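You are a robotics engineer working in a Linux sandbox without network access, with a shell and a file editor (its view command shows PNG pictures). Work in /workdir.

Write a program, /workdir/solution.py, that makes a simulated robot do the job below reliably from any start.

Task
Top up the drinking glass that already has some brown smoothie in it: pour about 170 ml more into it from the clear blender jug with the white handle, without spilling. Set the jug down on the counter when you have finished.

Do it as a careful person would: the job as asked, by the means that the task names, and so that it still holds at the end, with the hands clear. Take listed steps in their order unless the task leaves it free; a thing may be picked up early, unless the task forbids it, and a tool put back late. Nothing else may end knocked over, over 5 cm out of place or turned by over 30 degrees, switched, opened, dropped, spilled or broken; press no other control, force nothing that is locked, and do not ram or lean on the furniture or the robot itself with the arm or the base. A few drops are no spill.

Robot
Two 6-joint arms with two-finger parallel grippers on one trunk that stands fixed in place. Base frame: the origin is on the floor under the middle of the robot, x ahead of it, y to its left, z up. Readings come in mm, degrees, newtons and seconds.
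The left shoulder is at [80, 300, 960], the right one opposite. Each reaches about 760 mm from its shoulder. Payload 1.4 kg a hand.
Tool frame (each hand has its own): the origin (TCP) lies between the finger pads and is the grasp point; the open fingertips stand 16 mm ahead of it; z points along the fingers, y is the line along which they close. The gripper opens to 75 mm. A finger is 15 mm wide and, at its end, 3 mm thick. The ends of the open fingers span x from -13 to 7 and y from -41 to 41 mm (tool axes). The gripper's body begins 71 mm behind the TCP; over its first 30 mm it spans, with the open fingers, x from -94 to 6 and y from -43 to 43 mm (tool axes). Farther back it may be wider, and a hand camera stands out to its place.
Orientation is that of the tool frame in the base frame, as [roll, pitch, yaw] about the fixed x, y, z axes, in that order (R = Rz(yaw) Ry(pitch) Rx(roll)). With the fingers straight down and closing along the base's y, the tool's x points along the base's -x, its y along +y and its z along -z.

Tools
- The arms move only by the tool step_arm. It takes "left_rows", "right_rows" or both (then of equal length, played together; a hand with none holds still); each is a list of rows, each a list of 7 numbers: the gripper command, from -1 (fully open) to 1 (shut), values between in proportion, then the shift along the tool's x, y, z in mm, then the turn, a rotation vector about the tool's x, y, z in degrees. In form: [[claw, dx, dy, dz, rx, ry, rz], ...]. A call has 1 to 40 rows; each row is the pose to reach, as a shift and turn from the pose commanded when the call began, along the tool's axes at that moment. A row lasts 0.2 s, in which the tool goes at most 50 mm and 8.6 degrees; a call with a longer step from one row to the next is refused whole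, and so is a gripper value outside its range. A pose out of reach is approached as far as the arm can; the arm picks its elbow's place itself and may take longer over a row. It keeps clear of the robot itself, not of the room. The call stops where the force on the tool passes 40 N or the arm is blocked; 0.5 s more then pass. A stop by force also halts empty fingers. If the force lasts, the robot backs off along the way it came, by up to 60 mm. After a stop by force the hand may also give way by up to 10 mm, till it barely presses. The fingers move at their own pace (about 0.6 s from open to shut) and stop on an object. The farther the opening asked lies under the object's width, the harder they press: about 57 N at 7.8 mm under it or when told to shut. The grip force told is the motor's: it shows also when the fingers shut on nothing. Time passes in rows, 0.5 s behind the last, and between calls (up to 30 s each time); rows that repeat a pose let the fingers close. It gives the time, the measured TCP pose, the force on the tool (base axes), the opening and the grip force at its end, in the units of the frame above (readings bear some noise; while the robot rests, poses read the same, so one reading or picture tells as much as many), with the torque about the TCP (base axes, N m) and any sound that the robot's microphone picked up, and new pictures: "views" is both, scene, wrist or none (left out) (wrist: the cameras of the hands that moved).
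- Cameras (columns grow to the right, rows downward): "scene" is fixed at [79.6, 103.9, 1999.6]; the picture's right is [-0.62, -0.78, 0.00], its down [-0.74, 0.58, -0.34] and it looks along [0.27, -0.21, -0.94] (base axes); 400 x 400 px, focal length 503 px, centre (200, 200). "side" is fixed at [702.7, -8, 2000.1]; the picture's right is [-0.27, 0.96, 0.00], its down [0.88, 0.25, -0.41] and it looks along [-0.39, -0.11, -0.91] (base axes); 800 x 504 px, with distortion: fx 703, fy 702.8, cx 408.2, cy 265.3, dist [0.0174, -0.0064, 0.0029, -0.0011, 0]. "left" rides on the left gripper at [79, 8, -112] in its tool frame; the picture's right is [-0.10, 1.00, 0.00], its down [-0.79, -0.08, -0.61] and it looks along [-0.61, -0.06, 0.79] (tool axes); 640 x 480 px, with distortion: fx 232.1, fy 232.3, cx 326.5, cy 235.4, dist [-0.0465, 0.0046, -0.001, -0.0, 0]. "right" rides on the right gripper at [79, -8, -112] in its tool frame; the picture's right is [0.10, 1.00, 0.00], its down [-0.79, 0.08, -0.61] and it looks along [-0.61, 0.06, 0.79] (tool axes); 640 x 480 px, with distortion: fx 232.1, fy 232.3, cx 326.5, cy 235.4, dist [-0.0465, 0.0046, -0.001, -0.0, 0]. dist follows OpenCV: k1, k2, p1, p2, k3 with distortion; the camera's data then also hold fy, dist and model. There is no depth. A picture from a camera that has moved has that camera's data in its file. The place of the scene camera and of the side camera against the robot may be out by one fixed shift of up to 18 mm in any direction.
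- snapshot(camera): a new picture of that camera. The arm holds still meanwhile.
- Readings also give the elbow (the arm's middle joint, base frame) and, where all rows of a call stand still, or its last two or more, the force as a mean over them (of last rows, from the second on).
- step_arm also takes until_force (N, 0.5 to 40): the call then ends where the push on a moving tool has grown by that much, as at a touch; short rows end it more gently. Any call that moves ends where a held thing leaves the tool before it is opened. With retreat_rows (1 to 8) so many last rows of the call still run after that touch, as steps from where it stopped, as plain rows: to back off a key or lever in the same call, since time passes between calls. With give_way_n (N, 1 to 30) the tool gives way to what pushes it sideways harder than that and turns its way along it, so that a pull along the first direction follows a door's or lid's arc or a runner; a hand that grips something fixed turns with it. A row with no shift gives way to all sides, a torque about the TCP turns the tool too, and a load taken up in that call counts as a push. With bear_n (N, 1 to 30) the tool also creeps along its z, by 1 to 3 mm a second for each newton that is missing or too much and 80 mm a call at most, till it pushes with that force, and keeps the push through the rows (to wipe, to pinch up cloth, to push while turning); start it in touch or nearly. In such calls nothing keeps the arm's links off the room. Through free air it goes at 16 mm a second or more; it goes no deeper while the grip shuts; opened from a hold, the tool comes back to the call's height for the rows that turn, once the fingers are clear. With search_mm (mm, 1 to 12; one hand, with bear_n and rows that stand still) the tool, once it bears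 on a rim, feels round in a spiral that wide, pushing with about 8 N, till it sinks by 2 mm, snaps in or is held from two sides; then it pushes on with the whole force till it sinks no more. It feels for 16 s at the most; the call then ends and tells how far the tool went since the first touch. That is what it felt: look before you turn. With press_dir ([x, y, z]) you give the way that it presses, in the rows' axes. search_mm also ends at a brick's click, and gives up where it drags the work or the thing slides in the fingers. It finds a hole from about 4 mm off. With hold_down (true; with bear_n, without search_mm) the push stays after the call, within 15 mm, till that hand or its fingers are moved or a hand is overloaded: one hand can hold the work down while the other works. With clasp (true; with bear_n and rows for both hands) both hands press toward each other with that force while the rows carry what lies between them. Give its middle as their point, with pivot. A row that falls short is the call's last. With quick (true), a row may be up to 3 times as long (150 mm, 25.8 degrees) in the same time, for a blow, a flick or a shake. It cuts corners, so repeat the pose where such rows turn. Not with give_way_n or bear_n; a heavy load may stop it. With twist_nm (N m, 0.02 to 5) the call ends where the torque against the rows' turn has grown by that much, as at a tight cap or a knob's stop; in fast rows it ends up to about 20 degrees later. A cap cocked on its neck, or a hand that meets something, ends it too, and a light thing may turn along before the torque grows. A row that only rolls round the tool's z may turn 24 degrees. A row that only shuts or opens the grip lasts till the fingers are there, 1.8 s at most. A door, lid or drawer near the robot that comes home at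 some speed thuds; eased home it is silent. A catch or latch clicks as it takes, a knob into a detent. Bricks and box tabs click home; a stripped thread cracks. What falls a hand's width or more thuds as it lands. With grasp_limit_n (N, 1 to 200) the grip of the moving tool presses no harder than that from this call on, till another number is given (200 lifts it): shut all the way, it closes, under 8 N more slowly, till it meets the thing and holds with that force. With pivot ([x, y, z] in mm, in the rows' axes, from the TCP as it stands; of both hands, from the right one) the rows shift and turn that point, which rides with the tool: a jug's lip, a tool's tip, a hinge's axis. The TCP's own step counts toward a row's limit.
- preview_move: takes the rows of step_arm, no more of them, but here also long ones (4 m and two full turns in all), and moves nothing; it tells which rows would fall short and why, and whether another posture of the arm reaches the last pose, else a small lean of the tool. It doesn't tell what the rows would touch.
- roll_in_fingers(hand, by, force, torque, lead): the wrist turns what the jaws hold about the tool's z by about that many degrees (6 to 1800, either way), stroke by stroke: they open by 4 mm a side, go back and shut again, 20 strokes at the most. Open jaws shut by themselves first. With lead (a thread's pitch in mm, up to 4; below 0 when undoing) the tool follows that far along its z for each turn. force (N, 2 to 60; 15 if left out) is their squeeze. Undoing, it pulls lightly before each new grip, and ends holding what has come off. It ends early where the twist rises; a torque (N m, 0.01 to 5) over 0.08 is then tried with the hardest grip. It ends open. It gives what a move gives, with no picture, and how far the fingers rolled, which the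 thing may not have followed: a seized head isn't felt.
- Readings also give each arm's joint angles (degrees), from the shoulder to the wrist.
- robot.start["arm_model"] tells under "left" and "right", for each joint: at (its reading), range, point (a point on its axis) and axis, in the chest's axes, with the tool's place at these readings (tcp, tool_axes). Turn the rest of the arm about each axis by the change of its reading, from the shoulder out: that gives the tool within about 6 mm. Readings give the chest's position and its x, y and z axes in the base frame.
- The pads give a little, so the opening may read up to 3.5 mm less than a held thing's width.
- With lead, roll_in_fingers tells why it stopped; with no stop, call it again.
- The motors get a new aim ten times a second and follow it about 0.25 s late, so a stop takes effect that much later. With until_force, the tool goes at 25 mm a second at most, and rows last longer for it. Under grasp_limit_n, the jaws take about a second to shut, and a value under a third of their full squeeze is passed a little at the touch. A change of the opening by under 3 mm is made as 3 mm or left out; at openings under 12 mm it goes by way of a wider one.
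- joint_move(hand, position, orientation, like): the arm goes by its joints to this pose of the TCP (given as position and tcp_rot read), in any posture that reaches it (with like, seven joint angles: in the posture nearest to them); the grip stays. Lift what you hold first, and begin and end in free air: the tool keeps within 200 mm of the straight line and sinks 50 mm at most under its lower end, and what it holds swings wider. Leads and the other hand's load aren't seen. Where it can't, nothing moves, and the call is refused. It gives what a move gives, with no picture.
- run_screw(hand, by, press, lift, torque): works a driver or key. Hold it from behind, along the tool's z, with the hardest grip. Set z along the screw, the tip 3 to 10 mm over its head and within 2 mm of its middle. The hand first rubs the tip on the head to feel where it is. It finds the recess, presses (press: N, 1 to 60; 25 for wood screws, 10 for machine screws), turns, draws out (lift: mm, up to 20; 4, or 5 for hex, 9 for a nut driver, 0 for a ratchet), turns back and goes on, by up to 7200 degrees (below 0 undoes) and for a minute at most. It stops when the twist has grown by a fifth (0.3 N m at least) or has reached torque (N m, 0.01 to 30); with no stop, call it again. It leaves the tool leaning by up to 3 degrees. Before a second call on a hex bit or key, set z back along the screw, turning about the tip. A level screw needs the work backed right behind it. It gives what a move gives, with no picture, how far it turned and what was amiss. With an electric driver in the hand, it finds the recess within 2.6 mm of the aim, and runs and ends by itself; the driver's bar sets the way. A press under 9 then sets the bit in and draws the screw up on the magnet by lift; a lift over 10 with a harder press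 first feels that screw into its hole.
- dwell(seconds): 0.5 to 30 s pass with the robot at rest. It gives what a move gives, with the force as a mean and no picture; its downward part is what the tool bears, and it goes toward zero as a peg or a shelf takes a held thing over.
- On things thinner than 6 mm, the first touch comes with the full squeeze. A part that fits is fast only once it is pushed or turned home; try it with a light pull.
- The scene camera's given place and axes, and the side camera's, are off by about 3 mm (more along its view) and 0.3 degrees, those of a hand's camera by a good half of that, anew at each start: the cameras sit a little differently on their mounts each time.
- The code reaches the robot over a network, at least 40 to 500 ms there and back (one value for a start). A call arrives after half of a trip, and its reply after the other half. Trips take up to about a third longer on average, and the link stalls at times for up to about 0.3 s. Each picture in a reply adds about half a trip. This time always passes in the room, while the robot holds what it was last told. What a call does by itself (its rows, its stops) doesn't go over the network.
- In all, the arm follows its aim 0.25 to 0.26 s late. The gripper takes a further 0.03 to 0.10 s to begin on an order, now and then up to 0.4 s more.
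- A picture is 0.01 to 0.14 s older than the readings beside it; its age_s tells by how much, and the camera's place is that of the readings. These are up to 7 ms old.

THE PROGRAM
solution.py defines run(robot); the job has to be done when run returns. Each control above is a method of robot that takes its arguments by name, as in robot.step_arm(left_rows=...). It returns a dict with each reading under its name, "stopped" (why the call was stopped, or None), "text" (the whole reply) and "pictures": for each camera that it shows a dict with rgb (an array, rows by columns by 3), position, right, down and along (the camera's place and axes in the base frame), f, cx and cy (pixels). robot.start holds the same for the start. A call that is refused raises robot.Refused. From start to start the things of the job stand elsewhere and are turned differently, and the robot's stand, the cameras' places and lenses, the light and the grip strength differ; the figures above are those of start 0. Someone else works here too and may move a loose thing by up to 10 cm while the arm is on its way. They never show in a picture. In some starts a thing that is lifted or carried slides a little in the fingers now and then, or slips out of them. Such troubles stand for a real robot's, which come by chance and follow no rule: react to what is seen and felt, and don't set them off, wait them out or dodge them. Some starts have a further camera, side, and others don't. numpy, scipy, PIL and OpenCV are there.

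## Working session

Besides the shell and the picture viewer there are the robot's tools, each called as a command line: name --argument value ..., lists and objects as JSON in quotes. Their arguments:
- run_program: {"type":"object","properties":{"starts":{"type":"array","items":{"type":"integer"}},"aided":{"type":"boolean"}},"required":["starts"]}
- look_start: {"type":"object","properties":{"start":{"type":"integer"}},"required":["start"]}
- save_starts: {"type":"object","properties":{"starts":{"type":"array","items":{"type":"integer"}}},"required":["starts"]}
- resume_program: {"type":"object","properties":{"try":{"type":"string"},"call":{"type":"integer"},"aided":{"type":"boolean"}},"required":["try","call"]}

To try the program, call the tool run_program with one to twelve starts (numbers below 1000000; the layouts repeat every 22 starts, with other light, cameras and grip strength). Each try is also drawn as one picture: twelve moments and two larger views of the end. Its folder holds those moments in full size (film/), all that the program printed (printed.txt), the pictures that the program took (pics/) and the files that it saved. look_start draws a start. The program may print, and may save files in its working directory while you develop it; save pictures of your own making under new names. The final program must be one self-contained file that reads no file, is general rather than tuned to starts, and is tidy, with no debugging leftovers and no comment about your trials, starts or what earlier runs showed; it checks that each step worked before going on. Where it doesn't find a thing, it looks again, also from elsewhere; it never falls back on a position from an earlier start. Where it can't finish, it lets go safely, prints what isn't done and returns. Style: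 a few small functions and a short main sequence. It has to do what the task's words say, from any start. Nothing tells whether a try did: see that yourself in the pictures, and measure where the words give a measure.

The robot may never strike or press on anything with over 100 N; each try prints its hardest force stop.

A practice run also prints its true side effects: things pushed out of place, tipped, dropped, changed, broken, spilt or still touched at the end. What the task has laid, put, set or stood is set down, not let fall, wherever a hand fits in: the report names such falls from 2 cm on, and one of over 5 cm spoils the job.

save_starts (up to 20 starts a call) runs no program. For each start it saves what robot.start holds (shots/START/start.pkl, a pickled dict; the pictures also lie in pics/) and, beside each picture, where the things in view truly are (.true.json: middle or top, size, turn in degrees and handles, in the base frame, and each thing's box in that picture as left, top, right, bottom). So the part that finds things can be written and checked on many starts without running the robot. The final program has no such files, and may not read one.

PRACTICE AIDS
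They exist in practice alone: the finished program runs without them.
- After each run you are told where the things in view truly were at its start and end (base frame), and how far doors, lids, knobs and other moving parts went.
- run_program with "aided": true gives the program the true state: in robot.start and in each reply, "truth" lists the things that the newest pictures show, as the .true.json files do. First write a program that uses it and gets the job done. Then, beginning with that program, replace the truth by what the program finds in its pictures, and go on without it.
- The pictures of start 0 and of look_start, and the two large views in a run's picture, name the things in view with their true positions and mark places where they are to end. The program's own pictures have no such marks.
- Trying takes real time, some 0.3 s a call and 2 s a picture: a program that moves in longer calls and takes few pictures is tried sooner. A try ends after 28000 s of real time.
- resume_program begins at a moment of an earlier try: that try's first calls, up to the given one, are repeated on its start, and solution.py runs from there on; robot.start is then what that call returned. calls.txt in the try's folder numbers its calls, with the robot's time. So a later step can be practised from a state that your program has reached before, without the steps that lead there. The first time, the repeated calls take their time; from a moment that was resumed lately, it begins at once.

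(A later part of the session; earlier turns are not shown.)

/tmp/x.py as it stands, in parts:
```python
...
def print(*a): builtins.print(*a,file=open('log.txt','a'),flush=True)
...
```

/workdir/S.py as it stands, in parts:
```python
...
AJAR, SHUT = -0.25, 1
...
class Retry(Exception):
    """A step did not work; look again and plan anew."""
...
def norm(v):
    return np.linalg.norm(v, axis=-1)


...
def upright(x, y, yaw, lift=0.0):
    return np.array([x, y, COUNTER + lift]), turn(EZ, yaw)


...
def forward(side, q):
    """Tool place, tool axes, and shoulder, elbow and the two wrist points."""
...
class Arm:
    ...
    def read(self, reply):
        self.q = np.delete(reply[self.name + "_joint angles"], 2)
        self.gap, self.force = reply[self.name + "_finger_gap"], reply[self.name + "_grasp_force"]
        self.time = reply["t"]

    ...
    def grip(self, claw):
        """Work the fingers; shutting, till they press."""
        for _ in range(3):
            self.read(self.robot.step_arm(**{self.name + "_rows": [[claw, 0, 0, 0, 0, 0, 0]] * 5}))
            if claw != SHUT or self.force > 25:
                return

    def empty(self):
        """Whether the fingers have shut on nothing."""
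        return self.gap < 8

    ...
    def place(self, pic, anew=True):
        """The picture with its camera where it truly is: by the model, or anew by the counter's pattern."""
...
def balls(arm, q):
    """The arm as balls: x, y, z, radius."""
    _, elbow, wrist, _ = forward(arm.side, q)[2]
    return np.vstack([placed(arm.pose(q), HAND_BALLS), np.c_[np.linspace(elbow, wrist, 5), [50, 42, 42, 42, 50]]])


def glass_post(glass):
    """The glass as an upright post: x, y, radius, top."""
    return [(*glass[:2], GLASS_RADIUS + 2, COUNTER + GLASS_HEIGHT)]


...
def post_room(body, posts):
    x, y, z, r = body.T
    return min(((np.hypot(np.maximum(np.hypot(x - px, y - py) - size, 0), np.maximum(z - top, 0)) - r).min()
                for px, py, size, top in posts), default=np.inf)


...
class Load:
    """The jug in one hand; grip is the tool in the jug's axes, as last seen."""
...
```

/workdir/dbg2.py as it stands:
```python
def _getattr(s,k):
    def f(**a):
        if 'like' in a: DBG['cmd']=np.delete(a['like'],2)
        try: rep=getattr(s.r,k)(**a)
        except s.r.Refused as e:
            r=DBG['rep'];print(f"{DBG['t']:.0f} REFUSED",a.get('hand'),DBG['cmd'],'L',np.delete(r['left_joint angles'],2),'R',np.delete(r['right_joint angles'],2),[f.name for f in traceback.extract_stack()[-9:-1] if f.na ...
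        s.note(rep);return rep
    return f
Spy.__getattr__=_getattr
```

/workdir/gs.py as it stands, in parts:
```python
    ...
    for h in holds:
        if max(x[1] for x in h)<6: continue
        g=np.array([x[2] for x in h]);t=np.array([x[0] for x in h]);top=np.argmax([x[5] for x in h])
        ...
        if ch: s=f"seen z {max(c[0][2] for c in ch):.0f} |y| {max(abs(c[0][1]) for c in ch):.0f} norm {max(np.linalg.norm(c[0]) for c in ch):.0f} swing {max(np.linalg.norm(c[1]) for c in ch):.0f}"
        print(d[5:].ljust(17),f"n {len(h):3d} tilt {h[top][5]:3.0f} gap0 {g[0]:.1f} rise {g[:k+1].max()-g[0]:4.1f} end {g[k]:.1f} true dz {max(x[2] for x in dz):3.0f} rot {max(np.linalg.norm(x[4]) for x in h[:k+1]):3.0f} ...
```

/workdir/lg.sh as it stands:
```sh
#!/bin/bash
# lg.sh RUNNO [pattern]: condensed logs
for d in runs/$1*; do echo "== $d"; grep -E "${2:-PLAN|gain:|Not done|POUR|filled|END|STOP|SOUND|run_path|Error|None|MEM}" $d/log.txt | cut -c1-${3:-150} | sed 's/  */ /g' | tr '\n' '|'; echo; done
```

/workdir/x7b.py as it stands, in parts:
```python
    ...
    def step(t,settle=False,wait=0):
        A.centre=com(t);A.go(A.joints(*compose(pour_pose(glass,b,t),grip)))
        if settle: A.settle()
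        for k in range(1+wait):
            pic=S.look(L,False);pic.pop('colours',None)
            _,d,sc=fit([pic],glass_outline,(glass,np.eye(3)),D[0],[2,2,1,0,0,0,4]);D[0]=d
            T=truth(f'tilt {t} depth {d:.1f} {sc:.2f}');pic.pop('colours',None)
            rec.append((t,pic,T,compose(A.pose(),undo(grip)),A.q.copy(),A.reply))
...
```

```bash
cd /workdir && sed -e 's/if max(x\[1\] for x in h)<6: continue/if max(x[1] for x in h)>=5.2 or len(h)<3: continue/' -e 's/g\[:k+1\].max()/g.max()/' gs.py > /tmp/gs2.py && python /tmp/gs2.py | sort -k9 -n -r | awk 'NR<=10{print} END{print NR}' | cut -c1-110; sed -e 's/g\[:k+1\].max()/g.max()/' gs.py > /tmp/gs3.py; python /tmp/gs3.py | sort -k9 -n -r | head -22 | cut -c1-110; sed -n 133,215p src/g_act.py; grep -n "def use_jug" -A18 src/h_main.py; grep -n "GRIP_POINT + 5" src/*.py
```

```text
068_start146834   n  13 tilt   1 gap0 16.8 rise  0.1 end 16.8 true dz   3 rot   3 
076_start97307    n   7 tilt   0 gap0 16.5 rise  0.0 end 16.5 true dz   0 rot  14 
071_start683748   n  10 tilt   0 gap0 16.8 rise  0.0 end 16.8 true dz   0 rot   2 
070_start17304    n   7 tilt   4 gap0 16.8 rise  0.0 end 16.8 true dz   0 rot   4 
070_start16203    n   5 tilt   3 gap0 17.8 rise  0.0 end 17.4 true dz   0 rot  10 
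070_start146834   n  14 tilt   1 gap0 18.1 rise  0.0 end 17.9 true dz   1 rot   5 
068_start886253   n  11 tilt   2 gap0 16.8 rise  0.0 end 16.8 true dz   0 rot   2 
068_start886253   n  10 tilt   1 gap0 17.6 rise  0.0 end 17.6 true dz   2 rot   6 
068_start8819     n   9 tilt   1 gap0 16.1 rise  0.0 end 16.1 true dz   1 rot   3 
068_start683748   n   9 tilt   1 gap0 16.2 rise  0.0 end 16.2 true dz   1 rot   6 
27
071_start683748   n  19 tilt  16 gap0 16.0 rise 19.3 end 35.3 true dz  16 rot  46 seen z 18 |y| 3 norm 19 swin
062_start683748   n  10 tilt  24 gap0 16.8 rise 15.4 end 32.2 true dz   5 rot  33 seen z 19 |y| 15 norm 24 swi
059_start386364   n  15 tilt  31 gap0 17.6 rise 14.6 end 32.2 true dz   4 rot  32 seen z 8 |y| 2 norm 8 swing 
068_start214105   n  58 tilt  73 gap0 16.8 rise 10.6 end 16.6 true dz  12 rot  22 seen z 16 |y| 5 norm 17 swin
058_start826379   n  13 tilt  16 gap0 16.4 rise 10.4 end 26.8 true dz   3 rot  22 seen z -1 |y| 1 norm 2 swing
068_start318240   n  14 tilt  11 gap0 16.4 rise 10.0 end 26.4 true dz   3 rot  19 seen z 6 |y| 2 norm 6 swing 
050_start33004    n  61 tilt  75 gap0 16.6 rise  9.4 end 16.6 true dz  11 rot  19 seen z 17 |y| 4 norm 18 swin
049_start30017    n  11 tilt   8 gap0 16.4 rise  6.6 end 23.0 true dz   3 rot  12 seen z 13 |y| 3 norm 13 swin
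050_start35209    n  67 tilt  73 gap0 17.0 rise  6.1 end 16.7 true dz  16 rot  11 seen z 16 |y| 8 norm 17 swin
076_start414052   n  14 tilt   9 gap0 18.6 rise  0.6 end 18.8 true dz   2 rot  15 seen z 4 |y| 11 norm 12 swin
049_start30012    n   9 tilt  15 gap0 16.2 rise  0.6 end 16.8 true dz   6 rot  33 seen z 16 |y| 2 norm 16 swin
050_start33005    n  59 tilt  73 gap0 18.0 rise  0.5 end 15.5 true dz   5 rot  17 seen z 15 |y| 5 norm 15 swin
068_start384112   n  68 tilt  71 gap0 16.6 rise  0.4 end 16.6 true dz   6 rot  11 seen z 14 |y| 5 norm 14 swin
076_start97307    n  60 tilt  73 gap0 17.0 rise  0.3 end 15.1 true dz   5 rot  14 seen z 5 |y| 3 norm 5 swing 
068_start826379   n  55 tilt  75 gap0 16.1 rise  0.3 end 15.9 true dz   6 rot   2 seen z -0 |y| 1 norm 4 swing
050_start35205    n  71 tilt  73 gap0 16.0 rise  0.3 end 16.0 true dz   5 rot  13 seen z 20 |y| 10 norm 23 swi
050_start33001    n  68 tilt  73 gap0 15.9 rise  0.3 end 15.9 true dz   5 rot   7 seen z 9 |y| 4 norm 9 swing 
049_start30015    n  58 tilt  71 gap0 16.2 rise  0.3 end 16.2 true dz   5 rot   5 seen z 4 |y| 2 norm 5 swing 
049_start30012    n  57 tilt  71 gap0 16.8 rise  0.3 end 16.2 true dz   7 rot   5 seen z 9 |y| 2 norm 9 swing 
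076_start97307    n   6 tilt  11 gap0 18.4 rise  0.2 end 18.1 true dz   3 rot  17 seen z 9 |y| 0 norm 10 swing
076_start414052   n  57 tilt  72 gap0 18.4 rise  0.2 end 17.0 true dz   6 rot  12 seen z 8 |y| 7 norm 12 swing
068_start886253   n  55 tilt  70 gap0 16.0 rise  0.2 end 16.0 true dz   6 rot   8 seen z 12 |y| 6 norm 13 swin
class Load:
    """The jug in one hand; grip is the tool in the jug's axes, as last seen."""

    def __init__(self, step, things):
        self.arm, self.grip, self.planned, self.edge = step.arm, step.grip, step.grip, things.edge
        self.home = self.target = upright(*things.jug)
        self.content, self.trouble, self.pics, self.score = volume(JUG_SHAPE, things.level), None, [], 0.25

    def pose(self):
        return compose(self.arm.pose(), undo(self.grip))

    def swing(self):
        return norm(rotvec(self.grip[1] @ self.planned[1].T))

    def sunk(self):
        """Whether the jug has slipped in the fingers till its foot is down at the counter."""
        return self.swing() > 21 and foot_of(self.pose())[2] < COUNTER + 8

    def fallen(self):
        """Whether the jug has left the fingers, or has sunk where it can be stood up inside the counter's edge."""
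        return self.arm.empty() or self.sunk() and rocked(self.pose(), 1)[0][0] > self.edge + 15

    def joints(self, jug, weight):
        """Joint angles for this pose; at the joints' limits the jug's turn gives way first, its place last."""
        def misfit(q):
            p, R = compose(self.arm.pose(q), undo(self.grip))
            return np.r_[p - jug[0], rotvec(R @ jug[1].T) * [3, 3, 0.5]]

        q = self.arm.joints(*compose(jug, self.grip))
        give = weight * sag(self.arm.side, q, self.arm.centre)
        low, high = LOW + 2 + np.maximum(give, 0), HIGH - 2 + np.minimum(give, 0)
        return least_squares(misfit, np.clip(q, low + 0.1, high - 0.1), bounds=(low, high)).x

    def steer(self, jug, share):
        """Bring the jug to this pose, bearing this share of its weight."""
        self.target, self.arm.centre = jug, mass_centre(jug, self.grip)
        weight = share * (5 + 0.0105 * self.content)
        try:
            self.arm.go(self.joints(jug, weight), weight)
        except Retry as trouble:
            self.trouble = trouble

    def hoist(self, jug):
        """Lift a jug that has sunk at the counter's edge, and bring it over this pose with its foot well clear."""
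        start = self.pose()
        for pose in [start] + between(start, jug, 3):
            self.steer(foot_at(pose, 45), 1)

    def move(self, jug, share=1.0, gain=0.5):
        """Steer a jug that has not fallen; gain trims away the error that is left."""
        if not self.fallen():
            if self.sunk() and tilt_of(self.pose()) > 12:
                self.hoist(jug)
            self.steer(jug, share)
            self.arm.trim = self.arm.trim + gain * np.clip(self.arm.goal - self.arm.q, -1.5, 1.5)

    def sight(self, pic):
        """The jug's pose by the other hand's picture, the scene camera's and this hand's; None if unseen."""
        body, planned = balls(self.arm, self.arm.q), compose(self.arm.pose(), undo(self.planned))
        self.pics = [hide(pic, body), hide(snap(self.arm.robot, "scene"), body)]
        pics = self.pics + [self.arm.look(False)]
        jug, self.score = sight_jug(pics, self.pose(), planned, self.content, self.score, self.edge)
        if not jug:
            self.trouble = Retry("the jug is not to be seen in the fingers")
        return jug

    def check(self, pic=None):
        """See how the jug sits in the fingers."""
        self.arm.rest()
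        jug = self.sight(pic or self.arm.other.look(False))
        if jug:
            self.grip = compose(undo(jug), self.arm.pose())
        return jug

    def require_firm(self):
        if self.trouble:
            raise self.trouble
        if self.arm.empty() or self.arm.force < 25 or self.arm.gap > 21:
            raise Retry("the handle does not sit firmly in the fingers")
        if self.swing() > 21 or norm(self.grip[0] - self.planned[0]) > 35:
            raise Retry("the jug has slid in the fingers")


28:def use_jug(step, things, wanted):
29-    """Take the handle, pour or slide the jug round for a better grip, and let go."""
30-    reach_handle(step, things)
31-    load = Load(step, things)
32-    try:
33-        step.arm.grip(SHUT)
34-        load.require_firm()
35-        if step.lookout is None:
36-            slide_jug(load, step.place, step.yaw)
37-        else:
38-            serve(load, step, things, wanted)
39-    finally:
40-        things.jug[:] = stance(load.target)
41-        let_go(step.arm)
42-
43-
44-def take_step(arms, things, wanted, failed):
45-    """Plan and do one step, noting it if it fails; tells whether it was a pour that went through."""
46-    step = Step(0)
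src/f_hold.py:6:    return GRIP_POINT + 5 * R[:, 2], R
```

```bash
cd /workdir && cp -r src src_bak14 && python - <<'E'
import re
def sub(f,a,b):
    s=open(f).read();assert s.count(a)==1,(f,a);open(f,'w').write(s.replace(a,b))
g='src/g_act.py'
sub(g,'''    """The jug in one hand; grip is the tool in the jug's axes, as last seen."""
''','''    """The jug in a hand that has just shut on it; grip is the tool in the jug's axes, as last seen."""
''')
sub(g,'''        self.home = self.target = upright(*things.jug)
''','''        self.home = self.target = upright(*things.jug)
        self.widest = min(21, self.arm.gap + 1.5)
''')
sub(g,'''        except Retry as trouble:
            self.trouble = trouble

''','''        except Retry as trouble:
            self.trouble = trouble
        self.feel()

''')
sub(g,'''    def joints(self, jug, weight):
''','''    def feel(self):
        """Note a grip that is slack or prised open; though the fingers close again, it may be on a worse place."""
        if self.arm.empty() or self.arm.force < 25 or self.arm.gap > self.widest:
            self.trouble = Retry("the handle does not sit firmly in the fingers")

    def joints(self, jug, weight):
''')
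sub(g,'''        if self.trouble:
            raise self.trouble
        if self.arm.empty() or self.arm.force < 25 or self.arm.gap > 21:
            raise Retry("the handle does not sit firmly in the fingers")
''','''        self.feel()
        if self.trouble:
            raise self.trouble
''')
sub('src/h_main.py','''    load = Load(step, things)
    try:
        step.arm.grip(SHUT)
''','''    step.arm.grip(SHUT)
    load = Load(step, things)
    try:
''')
sub('src/f_hold.py','GRIP_POINT + 5 * R','GRIP_POINT + 8 * R')
E
cat dbg.py dbg2.py > /tmp/x.py && ./mk.sh /tmp/x.py && python -c "import solution"; diff <(cat S.py) cand_073.py
```

```text
712c712
<     return GRIP_POINT + 8 * R[:, 2], R
---
>     return GRIP_POINT + 5 * R[:, 2], R
1015c1015
<     """The jug in a hand that has just shut on it; grip is the tool in the jug's axes, as last seen."""
---
>     """The jug in one hand; grip is the tool in the jug's axes, as last seen."""
1020d1019
<         self.widest = min(21, self.arm.gap + 1.5)
1037,1041d1035
<     def feel(self):
<         """Note a grip that is slack or prised open; though the fingers close again, it may be on a worse place."""
<         if self.arm.empty() or self.arm.force < 25 or self.arm.gap > self.widest:
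<             self.trouble = Retry("the handle does not sit firmly in the fingers")
< 
1061d1054
<         self.feel()
1096d1088
<         self.feel()
1098a1091,1092
>         if self.arm.empty() or self.arm.force < 25 or self.arm.gap > 21:
>             raise Retry("the handle does not sit firmly in the fingers")
1293d1286
<     step.arm.grip(SHUT)
1295a1289
>         step.arm.grip(SHUT)
1335,1336d1328
< 
< 
```

run_program --starts '[72616,214105,33004,35209,414052,97307]' --aided true

```text
start 72616: the program ran to its end; ended at 216 s after 281 calls; force stops 0; side effects: none; picture: runs/079_start72616/film.png
truly, at the start (base frame, mm): blender jug middle [511.0, -63.0, 1063.0], turned -2.0 degrees; patterned glass middle [672.0, 222.0, 997.0], turned 171.0 degrees; top left drawer middle [624.0, 495.0, 813.0], slid to 0.0 (shut 0.0, open 475.0)
truly, at the end (base frame, mm): blender jug middle [523.0, -63.0, 1063.0], turned -2.0 degrees; patterned glass middle [672.0, 222.0, 997.0], turned 171.0 degrees
truly, parts that move: top left drawer slides from 0 (shut) to 475 (open) mm: 0 at the start, 0 to 0 on the way, 0 at the end

start 214105: the program ran to its end; ended at 322 s after 324 calls; force stops 0; side effects: none; picture: runs/079_start214105/film.png
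truly, at the start (base frame, mm): blender jug middle [455.0, -89.0, 1063.0], turned -155.0 degrees; patterned glass middle [515.0, 88.0, 997.0], turned -16.0 degrees; pulse button middle [603.0, 490.0, 986.0], slid to -0.0 (shut 0.0, open 4.0); top left drawer middle [574.0, 395.0, 813.0], slid to 0.0 (shut 0.0, open 475.0); blender speed dial middle [597.0, 550.0, 993.0], turned to 0.0 degrees (shut 0.0, open 135.0); spinach leaf middle [643.0, -463.0, 960.0], turned -101.0 degrees; spinach leaf middle [656.0, -586.0, 958.0], turned -124.0 degrees; blender base middle [697.0, 525.0, 1005.0], turned -90.0 degrees
truly, at the end (base frame, mm): blender jug middle [448.0, -70.0, 1063.0], turned -129.0 degrees; patterned glass middle [515.0, 88.0, 997.0], turned -16.0 degrees; pulse button middle [603.0, 490.0, 986.0], slid to -0.0 (shut 0.0, open 4.0)
truly, parts that move: pulse button slides from 0 (shut) to 4 (open) mm: -0 at the start, -0 to -0 on the way, -0 at the end; top left drawer slides from 0 (shut) to 475 (open) mm: 0 at the start, 0 to 0 on the way, 0 at the end; blender speed dial turns from 0 (shut) to 135 (open) degrees: 0 at the start, 0 to 0 on the way, 0 at the end; drive coupling turns from 0 (shut) to 360 (open) degrees: 0 at the start, 0 to 0 on the way, 0 at the end

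start 33004: the program ran to its end; ended at 304 s after 375 calls; force stops 0; side effects: none; picture: runs/079_start33004/film.png
truly, at the start (base frame, mm): blender jug middle [522.0, -184.0, 1063.0], turned -27.0 degrees; patterned glass middle [685.0, 74.0, 997.0], turned 33.0 degrees; pulse button middle [653.0, 440.0, 986.0], slid to -0.0 (shut 0.0, open 4.0); top left drawer middle [624.0, 345.0, 813.0], slid to 0.0 (shut 0.0, open 475.0); blender speed dial middle [647.0, 500.0, 993.0], turned to 0.0 degrees (shut 0.0, open 135.0); kitchen light dimmer knob middle [100.0, 632.0, 1243.0], turned to 270.0 degrees (shut 0.0, open 270.0)
truly, at the end (base frame, mm): blender jug middle [519.0, -182.0, 1063.0], turned 17.0 degrees; patterned glass middle [685.0, 74.0, 997.0], turned 33.0 degrees; kitchen light dimmer knob middle [100.0, 632.0, 1243.0], turned to 270.0 degrees (shut 0.0, open 270.0)
truly, parts that move: pulse button slides from 0 (shut) to 4 (open) mm: -0 at the start, -0 to -0 on the way, -0 at the end; top left drawer slides from 0 (shut) to 475 (open) mm: 0 at the start, 0 to 0 on the way, 0 at the end; blender speed dial turns from 0 (shut) to 135 (open) degrees: 0 at the start, 0 to 0 on the way, 0 at the end; kitchen light dimmer knob turns from 0 (shut) to 270 (open) degrees: 270 at the start, 270 to 270 on the way, 270 at the end

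start 35209: the program ran to its end; ended at 264 s after 321 calls; force stops 0; side effects: none; picture: runs/079_start35209/film.png
truly, at the start (base frame, mm): blender jug middle [499.0, -82.0, 1063.0], turned -173.0 degrees; patterned glass middle [642.0, 155.0, 997.0], turned -49.0 degrees; top left drawer middle [574.0, 495.0, 813.0], slid to 0.0 (shut 0.0, open 475.0); spinach leaf middle [643.0, -363.0, 960.0], turned -101.0 degrees; spinach leaf middle [656.0, -486.0, 958.0], turned -124.0 degrees; pulse button middle [603.0, 590.0, 986.0], slid to -0.0 (shut 0.0, open 4.0); dish cloth middle [465.0, -828.0, 941.0], its own corners [[350.0, -784.0, 941.0], [351.0, -785.0, 943.0], [569.0, -769.0, 943.0], [569.0, -767.0, 941.0]], 52% lying open
truly, at the end (base frame, mm): blender jug middle [501.0, -82.0, 1063.0], turned -173.0 degrees; patterned glass middle [642.0, 155.0, 997.0], turned -49.0 degrees; spinach leaf middle [643.0, -363.0, 960.0], turned -101.0 degrees
truly, parts that move: top left drawer slides from 0 (shut) to 475 (open) mm: 0 at the start, 0 to 0 on the way, 0 at the end; pulse button slides from 0 (shut) to 4 (open) mm: -0 at the start, -0 to -0 on the way, -0 at the end; blender speed dial turns from 0 (shut) to 135 (open) degrees: 0 at the start, 0 to 0 on the way, 0 at the end; drive coupling turns from 0 (shut) to 360 (open) degrees: 0 at the start, 0 to 0 on the way, 0 at the end

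start 414052: the program ran to its end; ended at 273 s after 278 calls; force stops 0; side effects: none; picture: runs/079_start414052/film.png
truly, at the start (base frame, mm): blender jug middle [615.0, -85.0, 1063.0], turned 15.0 degrees; patterned glass middle [547.0, 169.0, 997.0], turned 123.0 degrees; top left drawer middle [624.0, 445.0, 813.0], slid to 0.0 (shut 0.0, open 475.0); pulse button middle [653.0, 540.0, 986.0], slid to -0.0 (shut 0.0, open 4.0)
truly, at the end (base frame, mm): blender jug middle [612.0, -80.0, 1063.0], turned 16.0 degrees; patterned glass middle [547.0, 169.0, 997.0], turned 123.0 degrees
truly, parts that move: top left drawer slides from 0 (shut) to 475 (open) mm: 0 at the start, 0 to 0 on the way, 0 at the end; pulse button slides from 0 (shut) to 4 (open) mm: -0 at the start, -0 to -0 on the way, -0 at the end

start 97307: the program ran to its end; ended at 245 s after 339 calls; force stops 0; side effects: none; picture: runs/079_start97307/film.png
truly, at the start (base frame, mm): blender jug middle [455.0, -89.0, 1063.0], turned -155.0 degrees; patterned glass middle [515.0, 88.0, 997.0], turned -16.0 degrees; top left drawer middle [574.0, 395.0, 813.0], slid to 0.0 (shut 0.0, open 475.0); blender speed dial middle [597.0, 550.0, 993.0], turned to 0.0 degrees (shut 0.0, open 135.0); spinach leaf middle [643.0, -463.0, 960.0], turned -101.0 degrees
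truly, at the end (base frame, mm): blender jug middle [444.0, -70.0, 1063.0], turned -133.0 degrees; patterned glass middle [520.0, 85.0, 997.0], turned -7.0 degrees; pulse button middle [603.0, 490.0, 986.0], slid to -0.0 (shut 0.0, open 4.0)
truly, parts that move: top left drawer slides from 0 (shut) to 475 (open) mm: 0 at the start, 0 to 0 on the way, 0 at the end; blender speed dial turns from 0 (shut) to 135 (open) degrees: 0 at the start, 0 to 0 on the way, 0 at the end; pulse button slides from 0 (shut) to 4 (open) mm: -0 at the start, -0 to -0 on the way, -0 at the end; drive coupling turns from 0 (shut) to 360 (open) degrees: 0 at the start, 0 to 0 on the way, 0 at the end
```

```bash
cd /workdir && cp cand_073.py solution.py; ./lg.sh 079 "PLAN|Looking|Done|Not done|POUR|filled|END|STOP|SOUND|Error|None|REFUSED"; cut -c1-170 runs/079_start97307/log.txt; python gs.py | grep ^079
```

```text
== runs/079_start214105
PLAN L- p25 s-10 turn -121 (5.84) [0. 0.]|PLAN L- p3 s0 POUR -60 (3.69) |184 POUR brim 69.0 have 101 goal 270|260 filled 88.2 ml 279|Done: about 175 ml poured into the glass, and the jug stands on the counter.|END 319.6 glass +175 jug -175|
== runs/079_start33004
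PLAN L+ p10 s25 turn 14 (4.31) [0. 0.]|PLAN L+ p-4 s0 POUR 30 (3.01) |Looking again: the handle does not sit firmly in the fingers|PLAN L+ p-4 s0 POUR 20 (3.25) |202 POUR brim 70.0 have 101 goal 269|265 filled 86.4 ml 272|Done: about 169 ml poured into the glass, and the jug stands on the counter.|END 302.1 glass +169 jug -173|
== runs/079_start35209
PLAN L- p-4 s0 POUR -50 (3.25) |128 POUR brim 69.0 have 108 goal 274|199 filled 87.1 ml 275|237 REFUSED left [ 21.6 59.1 32.3 -36.3 30.2 30.5] L [ 17.8 32.7 81.9 -46.1 34. 16.7] R [ -2.8 -43.3 103.2 66.5 80.1 -7.7] ['use_jug', 'se|Done: about 160 ml poured into the glass, and the jug stands on the counter.|END 262.1 glass +160 jug -163|
== runs/079_start414052
PLAN L+ p3 s0 POUR 50 (3.38) |139 POUR brim 68.0 have 104 goal 272|219 filled 88.1 ml 279|Done: about 179 ml poured into the glass, and the jug stands on the counter.|END 270.9 glass +179 jug -173|
== runs/079_start72616
PLAN L+ p3 s0 POUR 30 (2.97) |110 POUR brim 69.0 have 102 goal 273|175 filled 87.1 ml 275|Done: about 177 ml poured into the glass, and the jug stands on the counter.|END 213.7 glass +177 jug -176|
== runs/079_start97307
PLAN L- p25 s-10 turn -125 (5.79) [0. 0.]|PLAN L- p3 s0 POUR -60 (4.02) |142 POUR brim 68.0 have 99 goal 269|198 filled 85.4 ml 268|Done: about 168 ml poured into the glass, and the jug stands on the counter.|END 244.1 glass +168 jug -168|
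5 find 3 [0.39, 0.38, 0.31] 0.5 [ 433.8  -91.4 -155.4] 102.8 [513.9  95.4] 41.3 true yaw -155.0 tilt 0 [455.0, -89.0, 1063.0] [515.  88. 940.]
PLAN L- p25 s-10 turn -125 (5.79) [0. 0.]
20 inspect [0.38, 0.38, 0.27, 0.28, 0.28, 0.26]
33 reach [0.46, 0.46, 0.46, 0.47, 0.48, 0.48] [435.7 -87.5 942.2] true yaw -162.0 tilt 0 [462.0, -92.0, 1063.0]
46 find 3 [0.41, 0.3, 0.29] 0.45 [ 432.5  -79.6 -134.4] 102.9 [513.9  95.4] 41.4 true yaw -134.0 tilt 0 [449.0, -71.0, 1063.0] [515.  88. 940.]
PLAN L- p3 s0 POUR -60 (4.02) 
60 inspect [0.39, 0.39, 0.26, 0.28, 0.27, 0.37]
75 reach [0.52, 0.52, 0.51, 0.52, 0.52, 0.52] [437.5 -87.1 941. ] true yaw -134.0 tilt 0 [449.0, -71.0, 1063.0]
82 check [0.28] gap 16.2 [ 0.5 -2.8  4.8] [-4.6  0.2  1.1] err [2.3 1.7 0.7] [-0.6 -0.2  0.7] 2
84 check [0.29] gap 16.2 [-0.9 -3.1  6.1] [-4.6  0.1  0.9] err [ 1.4  2.4 -0.3] [-1.  -0.4  0.6] 0
88 check [0.31] gap 16.2 [ 0.9 -1.9  5.6] [-4.5 -0.3 -1. ] err [ 1.1 -1.2  0.5] [ 0.2 -1.1 -0.1] 1
88 glass low 0.13 0.24
92 check [0.29] gap 16.2 [ 4.2 -2.8  7. ] [-4.3 -0.3 -1.4] err [ 1.3  0.3 -1.3] [-0.  -1.4 -0.5] 1
95 check [0.31] gap 16.2 [ 4.1 -4.   3.9] [-4.3  1.4 -1.1] err [ 3.1  4.1 -0.7] [-0.2 -0.3  0.2] 2
98 check [0.29] gap 16.2 [-0.2 -3.4 -6.7] [-4.9  5.1 -1.1] err [-0.1 12.1  1.2] [-1.4  3.6  0.2] 1
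101 check [0.29] gap 15.9 [-0.3 -3.8 -0.1] [-5.2  2.5 -1.3] err [-4.1  4.   1. ] [-1.6  1.4 -0.9] 4
103 check [0.31] gap 15.9 [-0.  -2.8 -1.8] [-4.9  3.  -1.1] err [-2.9  4.9  2.2] [-0.6  1.6 -0.9] 0
106 check [0.3] gap 15.9 [ 0.6 -1.3  2.9] [-6.9  1.4  0.1] err [-2.1  0.3  1.1] [-0.2  0.3 -0.5] 3
109 check [0.3] gap 15.9 [ 0.8 -1.5  2.4] [-7.   1.6 -0.1] err [-1.2  0.7  1.6] [-0.1  0.2  0. ] 0
117.3 lip [0.51, 0.33] 1 40.4 ml 100 tilt 0.0 2.2 1 seen [-40.9  61.8 268.6] true [-39.8  62.8 270. ] [ 1.3  1.4 -0.1] [-5.2  2.7  1.2]
120.5 lip [0.51, 0.3, 0.3, 0.29] 1 40.4 ml 100 tilt 10.3 9.6 9 seen [-31.1  49.6 259.7] true [-30.6  49.2 260.4] [1.5 0.3 1. ] [-6.4  1.7  0.8]
123.8 lip [0.51, 0.24, 0.25, 0.23] 1 40.4 ml 100 tilt 20.7 21.6 20 seen [-23.6  40.9 239.8] true [-21.7  42.1 244.1] [0.1 0.6 1.3] [-5.9  2.5  0.7]
127.1 lip [0.5, 0.28] 1 40.4 ml 100 tilt 31.0 29.8 29 seen [-16.1  29.6 225.9] true [-18.   28.3 227.1] [ 0.8 -1.2  1.3] [-6.4  1.3  0.1]
130.7 lip [0.5, 0.33] 1 40.4 ml 99 tilt 41.3 40.1 40 seen [ -8.3  16.8 196.7] true [ -7.2  17.6 196.4] [ 0.5 -1.7  1.8] [-6.5  1.1  0.1]
134.4 lip [0.51, 0.3] 1 40.4 ml 100 tilt 51.7 50.2 51 seen [ -0.9   6.4 162.5] true [ -3.9   5.2 160.6] [ 1.1 -1.9  3.1] [-7.  -0.3  0.7]
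138.0 lip [0.5, 0.27, 0.27, 0.23] 1 40.4 ml 100 tilt 62.0 62.2 61 seen [ -4.5   7.1 153.5] true [ -4.7   4.5 154.9] [1.9 1.2 1.5] [-6.2  0.8  1.1]
141.6 lip [0.51, 0.24, 0.25, 0.21] 1 40.4 ml 100 tilt 62.0 60.4 60 seen [ -1.5   3.3 152.3] true [ -5.1  -1.4 151.5] [2.2 1.2 3.1] [-6.7 -0.1  1. ]
142 POUR brim 68.0 have 99 goal 269
141.6 lip [0.51, 0.25] 1 40.3 ml 99 tilt 62.0 60.5 60 seen [ -1.2   3.6 152.2] true [ -5.1  -1.4 151.5] [2.3 1.5 3.1] [-6.7 -0.   1.2]
144.4 lip [0.5, 0.23] 1 40.0 ml 98 tilt 63.2 63.8 63 seen [ -3.4   4.5 145.5] true [ -3.5   2.7 146.8] [2.  0.5 2.5] [-6.7  0.6  1. ]
146.1 lip [0.5, 0.25] 1 39.8 ml 98 tilt 64.4 65.2 64 seen [ -2.8   6.9 144.7] true [ -5.    4.2 145.8] [2.2 1.  1.6] [-6.4  0.8  1.2]
147.8 lip [0.5, 0.23, 0.23, 0.19] 1 40.0 ml 98 tilt 65.6 66.1 65 seen [ -3.3   5.5 146.5] true [ -5.6   2.7 147.9] [1.5 0.9 1.9] [-6.3  0.9  1.2]
149.6 lip [0.5, 0.22] 1 40.0 ml 98 tilt 66.8 66.9 67 seen [ -3.3   6.8 146.4] true [ -6.3   3.7 146.6] [2.1 1.2 3. ] [-6.7 -0.2  1.3]
151.3 lip [0.5, 0.22] 1 41.8 ml 104 tilt 68.0 69.5 68 seen [ -4.2   6.2 143. ] true [ -5.9   2.4 145.7] [2.  1.2 1.1] [-6.2  1.   1.2]
152.9 lip [0.5, 0.22] 1 45.5 ml 117 tilt 69.0 69.9 69 seen [ -4.4   6.7 146.2] true [ -5.5   3.5 148.3] [2.2 1.1 1.6] [-6.4  0.8  1.1]
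154.6 lip [0.48, 0.23] 1 49.8 ml 132 tilt 69.7 70.2 69 seen [ -4.2   6.7 146.4] true [ -5.    4.2 148.4] [ 1.3 -0.3  2.5] [-7.   0.5  0.3]
156.2 lip [0.49, 0.23] 1 55.5 ml 151 tilt 70.4 71.5 70 seen [ -4.3   6.8 144.9] true [ -6.3   2.9 147.7] [1.2 0.5 1.4] [-6.2  0.9  0.9]
158.0 lip [0.49, 0.23] 1 61.0 ml 171 tilt 70.8 71.0 70 seen [ -4.5   4.3 147.3] true [ -6.4   2.6 148. ] [1.8 0.5 2.2] [-6.4  0.1  0.3]
159.7 lip [0.48, 0.23] 1 65.5 ml 189 tilt 71.3 71.8 71 seen [ -4.    6.3 145.5] true [ -4.9   4.1 147.5] [ 1.  -0.2  2.6] [-6.6  0.5  0.4]
161.3 lip [0.46, 0.23] 1 69.9 ml 205 tilt 71.7 72.2 72 seen [ -3.7   5.8 146. ] true [ -3.9   3.7 147. ] [1.7 0.6 2.3] [-6.5  0.2  0.6]
162.9 lip [0.47, 0.23] 1 73.7 ml 220 tilt 71.8 72.0 71 seen [ -4.    5.4 146.6] true [ -5.    2.8 148.7] [ 1.2 -0.6  2.8] [-6.5  0.   0.3]
164.6 lip [0.46, 0.23] 1 76.2 ml 230 tilt 71.9 71.7 71 seen [ -1.7   5.9 147.8] true [ -3.4   3.8 148.5] [ 1.2 -0.5  3. ] [-6.9 -0.   0.6]
166.2 lip [0.46, 0.22] 1 77.6 ml 236 tilt 72.0 71.5 71 seen [ -1.4   5.9 148.2] true [ -3.4   3.8 148.5] [ 1.2 -0.3  3.4] [-7.  -0.2  0.7]
168.1 lip [0.45, 0.22] 1 78.8 ml 240 tilt 72.3 72.6 72 seen [ -5.    6.6 145.1] true [ -5.6   4.3 147.1] [ 0.9 -0.4  2.3] [-6.3  0.1  0.4]
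176 check [0.22] gap 15.9 [2.2 0.7 2.6] [-6.7 -0.1  0.5] err [-2.8 -0.8  3.2] [-0.8  0.2 -0. ] 68
179 check [0.28] gap 15.9 [3.7 2.3 2.5] [-7.  -0.5  1.3] err [-3.2 -1.5  3.7] [-1.3 -0.2  0.9] 58
182 check [0.27] gap 15.9 [ 2.3 -0.8  1.5] [-6.6 -0.  -0. ] err [0.9 2.4 3.3] [ 0.7  0.6 -0.6] 48
185 check [0.33] gap 15.9 [ 1.8 -1.1  3.6] [-6.4 -1.   0.2] err [ 1.1 -3.2  0.7] [-0.4 -1.3  0. ] 39
188 check [0.3, 0.3, 0.3] gap 15.9 [ 1.1 -0.6  3.6] [-6.3 -0.7  0.1] err [ 0.8 -1.1  1.3] [-0.1 -0.7  0.1] 30
191 check [0.28, 0.28, 0.28] gap 15.9 [ 1.8 -1.6  4.1] [-7.6 -0.6  1.5] err [-0.9 -3.3  1.6] [-2.1 -1.   1.3] 20
194 check [0.31] gap 15.9 [ 1.4 -1.2  2.4] [-7.1  0.6 -0.1] err [-2.1  0.9  1.5] [-0.2  0.4 -0.7] 11
198 filled 85.4 ml 268
199 check [27, 0.25, 0.25, 0.25] gap 15.9 [0.5 6.6 4.1] [-5.2  5.   4. ] err [-1.3 15.7 -8. ] [2.4 4.4 3.8] 1
204 check [0.28] gap 15.9 [1.  3.6 9.4] [-7.9  1.5  2.8] err [-5.4  1.2 -6.2] [-2.2  1.   3.1] 4
208 check [0.28] gap 15.9 [1.5 3.  6.6] [-7.9  2.1  2.2] err [-3.7  4.6 -3.4] [-1.3  1.6  2.4] 1
210 check [0.24, 0.25, 0.24] gap 15.9 [0.6 1.7 7.3] [-8.3  2.1  1.7] err [-2.9  3.6 -5.1] [-1.2  1.4  1.5] 1
213 check [0.25] gap 15.9 [0.7 3.7 8.6] [-10.4   3.6   3. ] err [ 1.6  9.  -6.1] [0.4 2.6 1.1] 4
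216 check [0.28] gap 15.9 [0.8 4.1 9.3] [-10.4   2.9   2.3] err [ 2.8  6.9 -6.3] [0.7 2.1 0.8] 3
219 check [0.27] gap 15.9 [ 1.   3.3 11.8] [-10.9   1.8   3.4] err [ 3.   2.5 -5.2] [0.2 0.7 1.3] 2
222 check [0.32] gap 15.9 [ 0.8  1.3 15.2] [-13.   -0.2   3.4] err [-1.   2.5 -4.7] [-1.8 -0.9  1.4] 1
225 check [27, 0.24, 0.24, 0.24] gap 15.9 [ 1.3 -0.1 16.5] [-18.6   0.8   8.4] err [-3.7  6.5 -3.4] [-2.3 -0.8 -0.1] 4
235 check [0.28] gap 15.9 [ 2.4  1.2 16.4] [-20.2   0.3  10.4] err [-1.5  3.7 -6.1] [-1.7 -1.  -0.2] 1
244 find 3 [0.4, 0.31, 0.27] 0.49 [ 427.8  -78.9 -133.2] 82.9 [519.9  91.8] 86.2 true yaw -133.0 tilt 0 [444.0, -70.0, 1063.0] [520.  85. 940.]
Done: about 168 ml poured into the glass, and the jug stands on the counter.
END 244.1 glass +168 jug -168
MEM 294
```

View /workdir/runs/079_start97307/film.png

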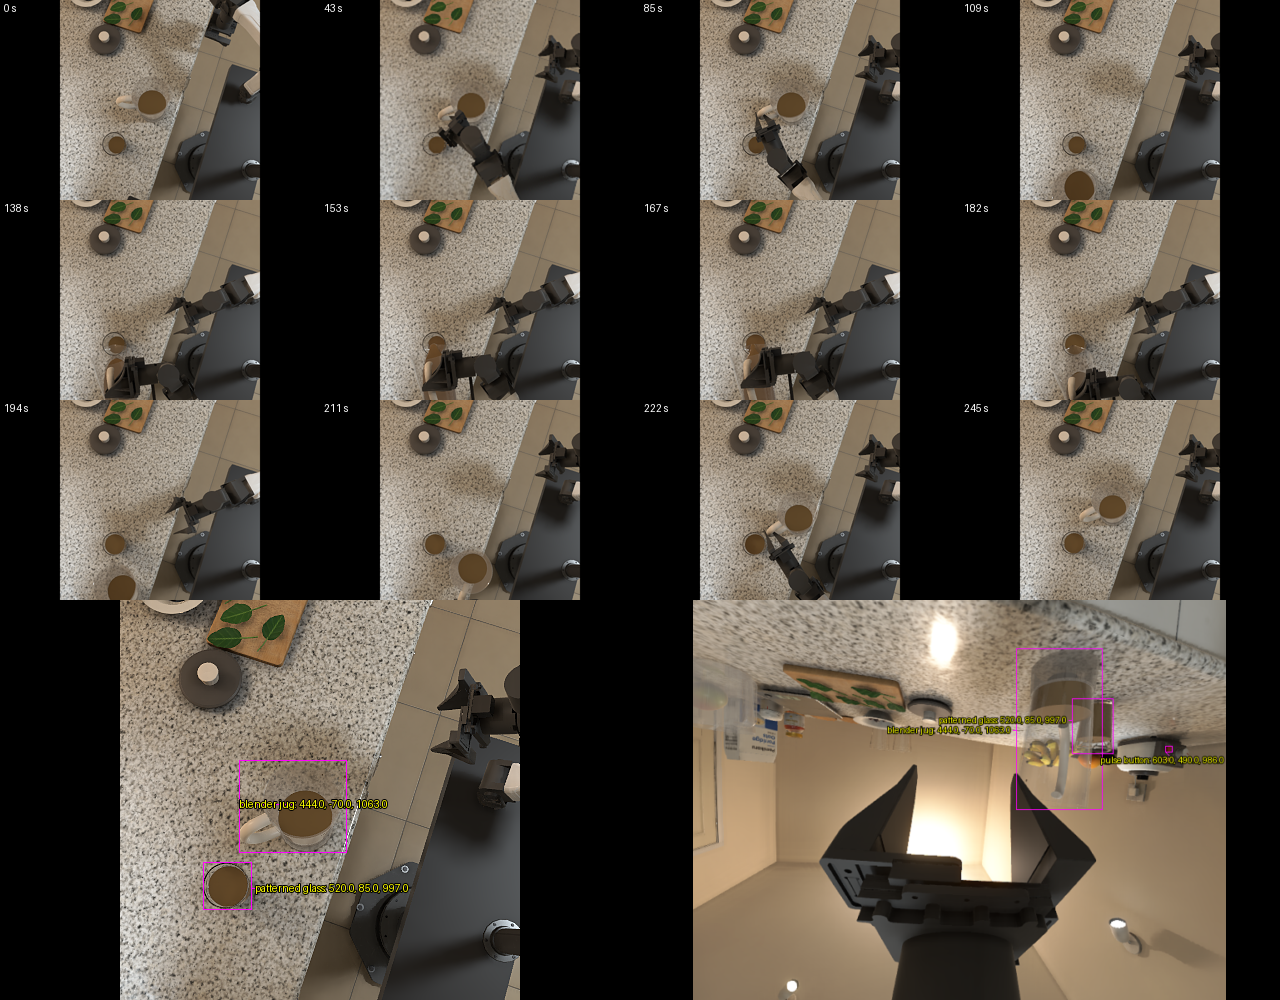

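```bash
cd /workdir && cat > room.py <<'E'
import sys,glob,pickle,re
from S import *
np.set_printoptions(precision=1,suppress=True,linewidth=200)
class A:
    def __init__(s,side): s.side=side
    def pose(s,q): return forward(s.side,q)[:2]
for d in sorted(sum((glob.glob(f'runs/{a}*') for a in sys.argv[1:]),[])):
    try: F,_=pickle.load(open(d+'/rec.pkl','rb'));M=pickle.load(open(d+'/moves.pkl','rb'));T=[float(l.split()[0]) for l in open(d+'/moves.txt')]
    except Exception as e: continue
    g=[(f['t'],f['glass']) for f in F if f['glass'] is not None]
    if not g: continue
    moved=[(round(t),x[:2]) for (_,y),(t,x) in zip(g,g[1:]) if norm(x-y)>1.5]
    G=g[0][1];r=np.array([post_room(balls(A(m[0]),m[5]),glass_post(G)) for m in M]);k=np.argsort(r)[:4]
    print(d[5:].ljust(17),'least room',[(round(T[i]),round(r[i])) for i in k],'moved',moved)
    if len(sys.argv)==2 and 'start' in sys.argv[1]:
        for i in np.flatnonzero(r<25):
            b=balls(A(M[i][0]),M[i][5]);print(T[i],round(r[i]),'ball',np.argmin([post_room(x[None],glass_post(G)) for x in b]),'w',round(M[i][6],1))
E
python room.py 079_start97307; python room.py 079 076 068 059; grep inhand runs/079_start97307/moves.txt | sed 's/goal.*w /w /' | cut -c1-130 | tail -24
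```

```text
079_start97307    least room [(231, -15), (234, -15), (232, -15), (230, -14)] moved [(235, array([520.,  85.]))]
73.2 22 ball 10 w 0.0
74.1 9 ball 10 w 0.0
74.9 8 ball 10 w 0.0
77.8 8 ball 10 w 3.0
78.7 8 ball 10 w 5.9
79.6 8 ball 10 w 8.7
80.5 8 ball 10 w 9.9
83.3 7 ball 10 w 9.9
86.0 8 ball 10 w 9.9
223.9 -7 ball 10 w 8.1
229.4 -13 ball 10 w 8.1
230.3 -14 ball 10 w 8.1
231.2 -15 ball 10 w 6.5
232.1 -15 ball 10 w 4.5
232.9 -14 ball 10 w 2.4
233.8 -15 ball 10 w 0.0
238.9 7 ball 10 w 0.0
059_start306485   least room [(105, 143), (76, 147), (70, 148), (103, 149)] moved []
059_start380878   least room [(25, 76), (24, 80), (175, 95), (23, 95)] moved []
059_start386364   least room [(161, 101), (162, 102), (117, 130), (44, 154)] moved []
059_start679156   least room [(106, 151), (71, 155), (74, 158), (104, 158)] moved []
059_start792479   least room [(55, 164), (56, 164), (72, 169), (78, 171)] moved []
059_start87374    least room [(24, 47), (22, 47), (23, 47), (21, 60)] moved []
068_start12       least room [(155, 32), (154, 42), (23, 47), (24, 56)] moved []
068_start146834   least room [(38, 17), (39, 17), (37, 23), (42, 29)] moved []
068_start16203    least room [(121, 158), (90, 161), (84, 161), (125, 162)] moved []
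068_start17304    least room [(25, 45), (26, 56), (27, 56), (26, 56)] moved []
068_start214105   least room [(305, -12), (296, -10), (301, -10), (300, -9)] moved []
068_start318240   least room [(41, 83), (42, 84), (44, 85), (46, 93)] moved []
068_start384112   least room [(241, 105), (29, 109), (30, 111), (37, 114)] moved []
068_start683748   least room [(36, 83), (37, 85), (38, 86), (39, 103)] moved []
068_start7        least room [(93, 145), (128, 150), (99, 152), (86, 154)] moved []
068_start826379   least room [(84, 143), (76, 144), (120, 145), (124, 146)] moved []
068_start8819     least room [(27, 41), (29, 41), (28, 43), (31, 47)] moved []
068_start886253   least room [(35, 85), (43, 94), (44, 95), (37, 95)] moved []
076_start136398   least room [(91, 147), (95, 148), (96, 150), (172, 150)] moved []
076_start414052   least room [(369, 10), (99, 20), (368, 28), (98, 35)] moved []
076_start72616    least room [(149, 147), (108, 153), (114, 153), (154, 154)] moved []
076_start97307    least room [(88, 2), (94, 5), (289, 7), (286, 8)] moved []
079_start214105   least room [(297, 0), (307, 0), (302, 0), (306, 0)] moved []
079_start33004    least room [(238, 158), (228, 163), (192, 166), (243, 166)] moved []
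079_start35209    least room [(257, 2), (256, 9), (30, 19), (28, 20)] moved []
079_start414052   least room [(30, 50), (34, 59), (31, 60), (32, 61)] moved []
079_start72616    least room [(147, 150), (107, 155), (98, 157), (115, 157)] moved []
079_start97307    least room [(231, -15), (234, -15), (232, -15), (230, -14)] moved [(235, array([520.,  85.]))]
173.0 l w 8.2 gap 15.9 50.0 inhand [-1.1  2.4 -1.6] [-6.8 -0.4  0.6] foot 100 tilt 72
174.2 l w 8.1 gap 15.9 50.0 inhand [-3.7  3.5 -3. ] [-6.1 -0.4  0.5] foot 75 tilt 67
175.1 l w 8.1 gap 15.9 50.1 inhand [-2.4  3.7 -3.3] [-5.4 -0.2  0.6] foot 77 tilt 68
178.1 l w 8.1 gap 15.9 49.9 inhand [-4.1  3.7 -2.2] [-5.8 -0.4  0.5] foot 43 tilt 58
180.9 l w 8.1 gap 15.9 49.2 inhand [-4.7  2.6 -1.4] [-7.3 -0.4  0.5] foot 25 tilt 48
183.7 l w 8.1 gap 15.9 49.8 inhand [-5.5  2.4 -0.7] [-6.   0.3  0.2] foot 25 tilt 39
186.5 l w 8.1 gap 15.9 50.5 inhand [-5.6  2.2  0.2] [-6.2 -0.2  0. ] foot 25 tilt 30
189.5 l w 8.1 gap 15.9 50.0 inhand [-6.5  2.6  1.7] [-5.5  0.4  0.1] foot 22 tilt 20
192.5 l w 8.1 gap 15.9 49.7 inhand [-6.2  2.1  3.3] [-6.9  0.3  0.6] foot 16 tilt 11
195.4 l w 8.1 gap 15.9 49.9 inhand [-6.3  1.8  4.7] [-6.9  0.5  0.4] foot 15 tilt 0
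203.3 l w 8.1 gap 15.9 49.8 inhand [-7.1  0.9  4.8] [-5.8  0.4  0. ] foot 28 tilt 4
206.3 l w 8.1 gap 15.9 49.6 inhand [-5.9 -1.   6. ] [-7.1 -0.   0. ] foot 24 tilt 1
209.2 l w 8.1 gap 15.9 50.0 inhand [-6.3 -1.5  4.9] [-7.1  0.7  0.3] foot 21 tilt 1
212.3 l w 8.1 gap 15.9 50.4 inhand [-6.  -0.8  8. ] [-10.7   0.7   2.1] foot 10 tilt 4
215.1 l w 8.1 gap 15.9 49.9 inhand [-7.9 -2.3  9.8] [-11.3   0.6   1.4] foot 21 tilt 3
218.0 l w 8.1 gap 15.9 49.7 inhand [-6.6 -2.5  8.8] [-11.    1.    1.9] foot 21 tilt 2
220.9 l w 8.1 gap 15.9 50.2 inhand [-9.3 -3.2  8.4] [-11.3   0.6   1.8] foot 24 tilt 1
223.9 l w 8.1 gap 15.9 50.2 inhand [-9.1 -4.6 10.2] [-16.4   1.7   8.3] foot 19 tilt 4
229.4 l w 8.1 gap 15.9 50.5 inhand [-7.9 -2.8  9.9] [-19.1   1.9  10.3] foot 20 tilt 0
230.3 l w 8.1 gap 15.9 49.9 inhand [-8.6 -3.4 10.8] [-19.2   1.5  10.4] foot 14 tilt 0
231.2 l w 6.5 gap 15.9 50.4 inhand [-7.9 -2.8 10. ] [-19.    1.6  10.2] foot 0 tilt 1
232.1 l w 4.5 gap 15.9 49.9 inhand [-7.9 -2.8  9.6] [-18.9   1.6  10.2] foot 0 tilt 1
232.9 l w 2.4 gap 15.9 50.7 inhand [-7.2 -2.3  8.3] [-18.7   1.6  10.3] foot 0 tilt 1
233.8 l w 0.0 gap 15.9 50.2 inhand [-7.1 -2.3  7.9] [-18.6   1.3  10.3] foot 0 tilt 1
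```

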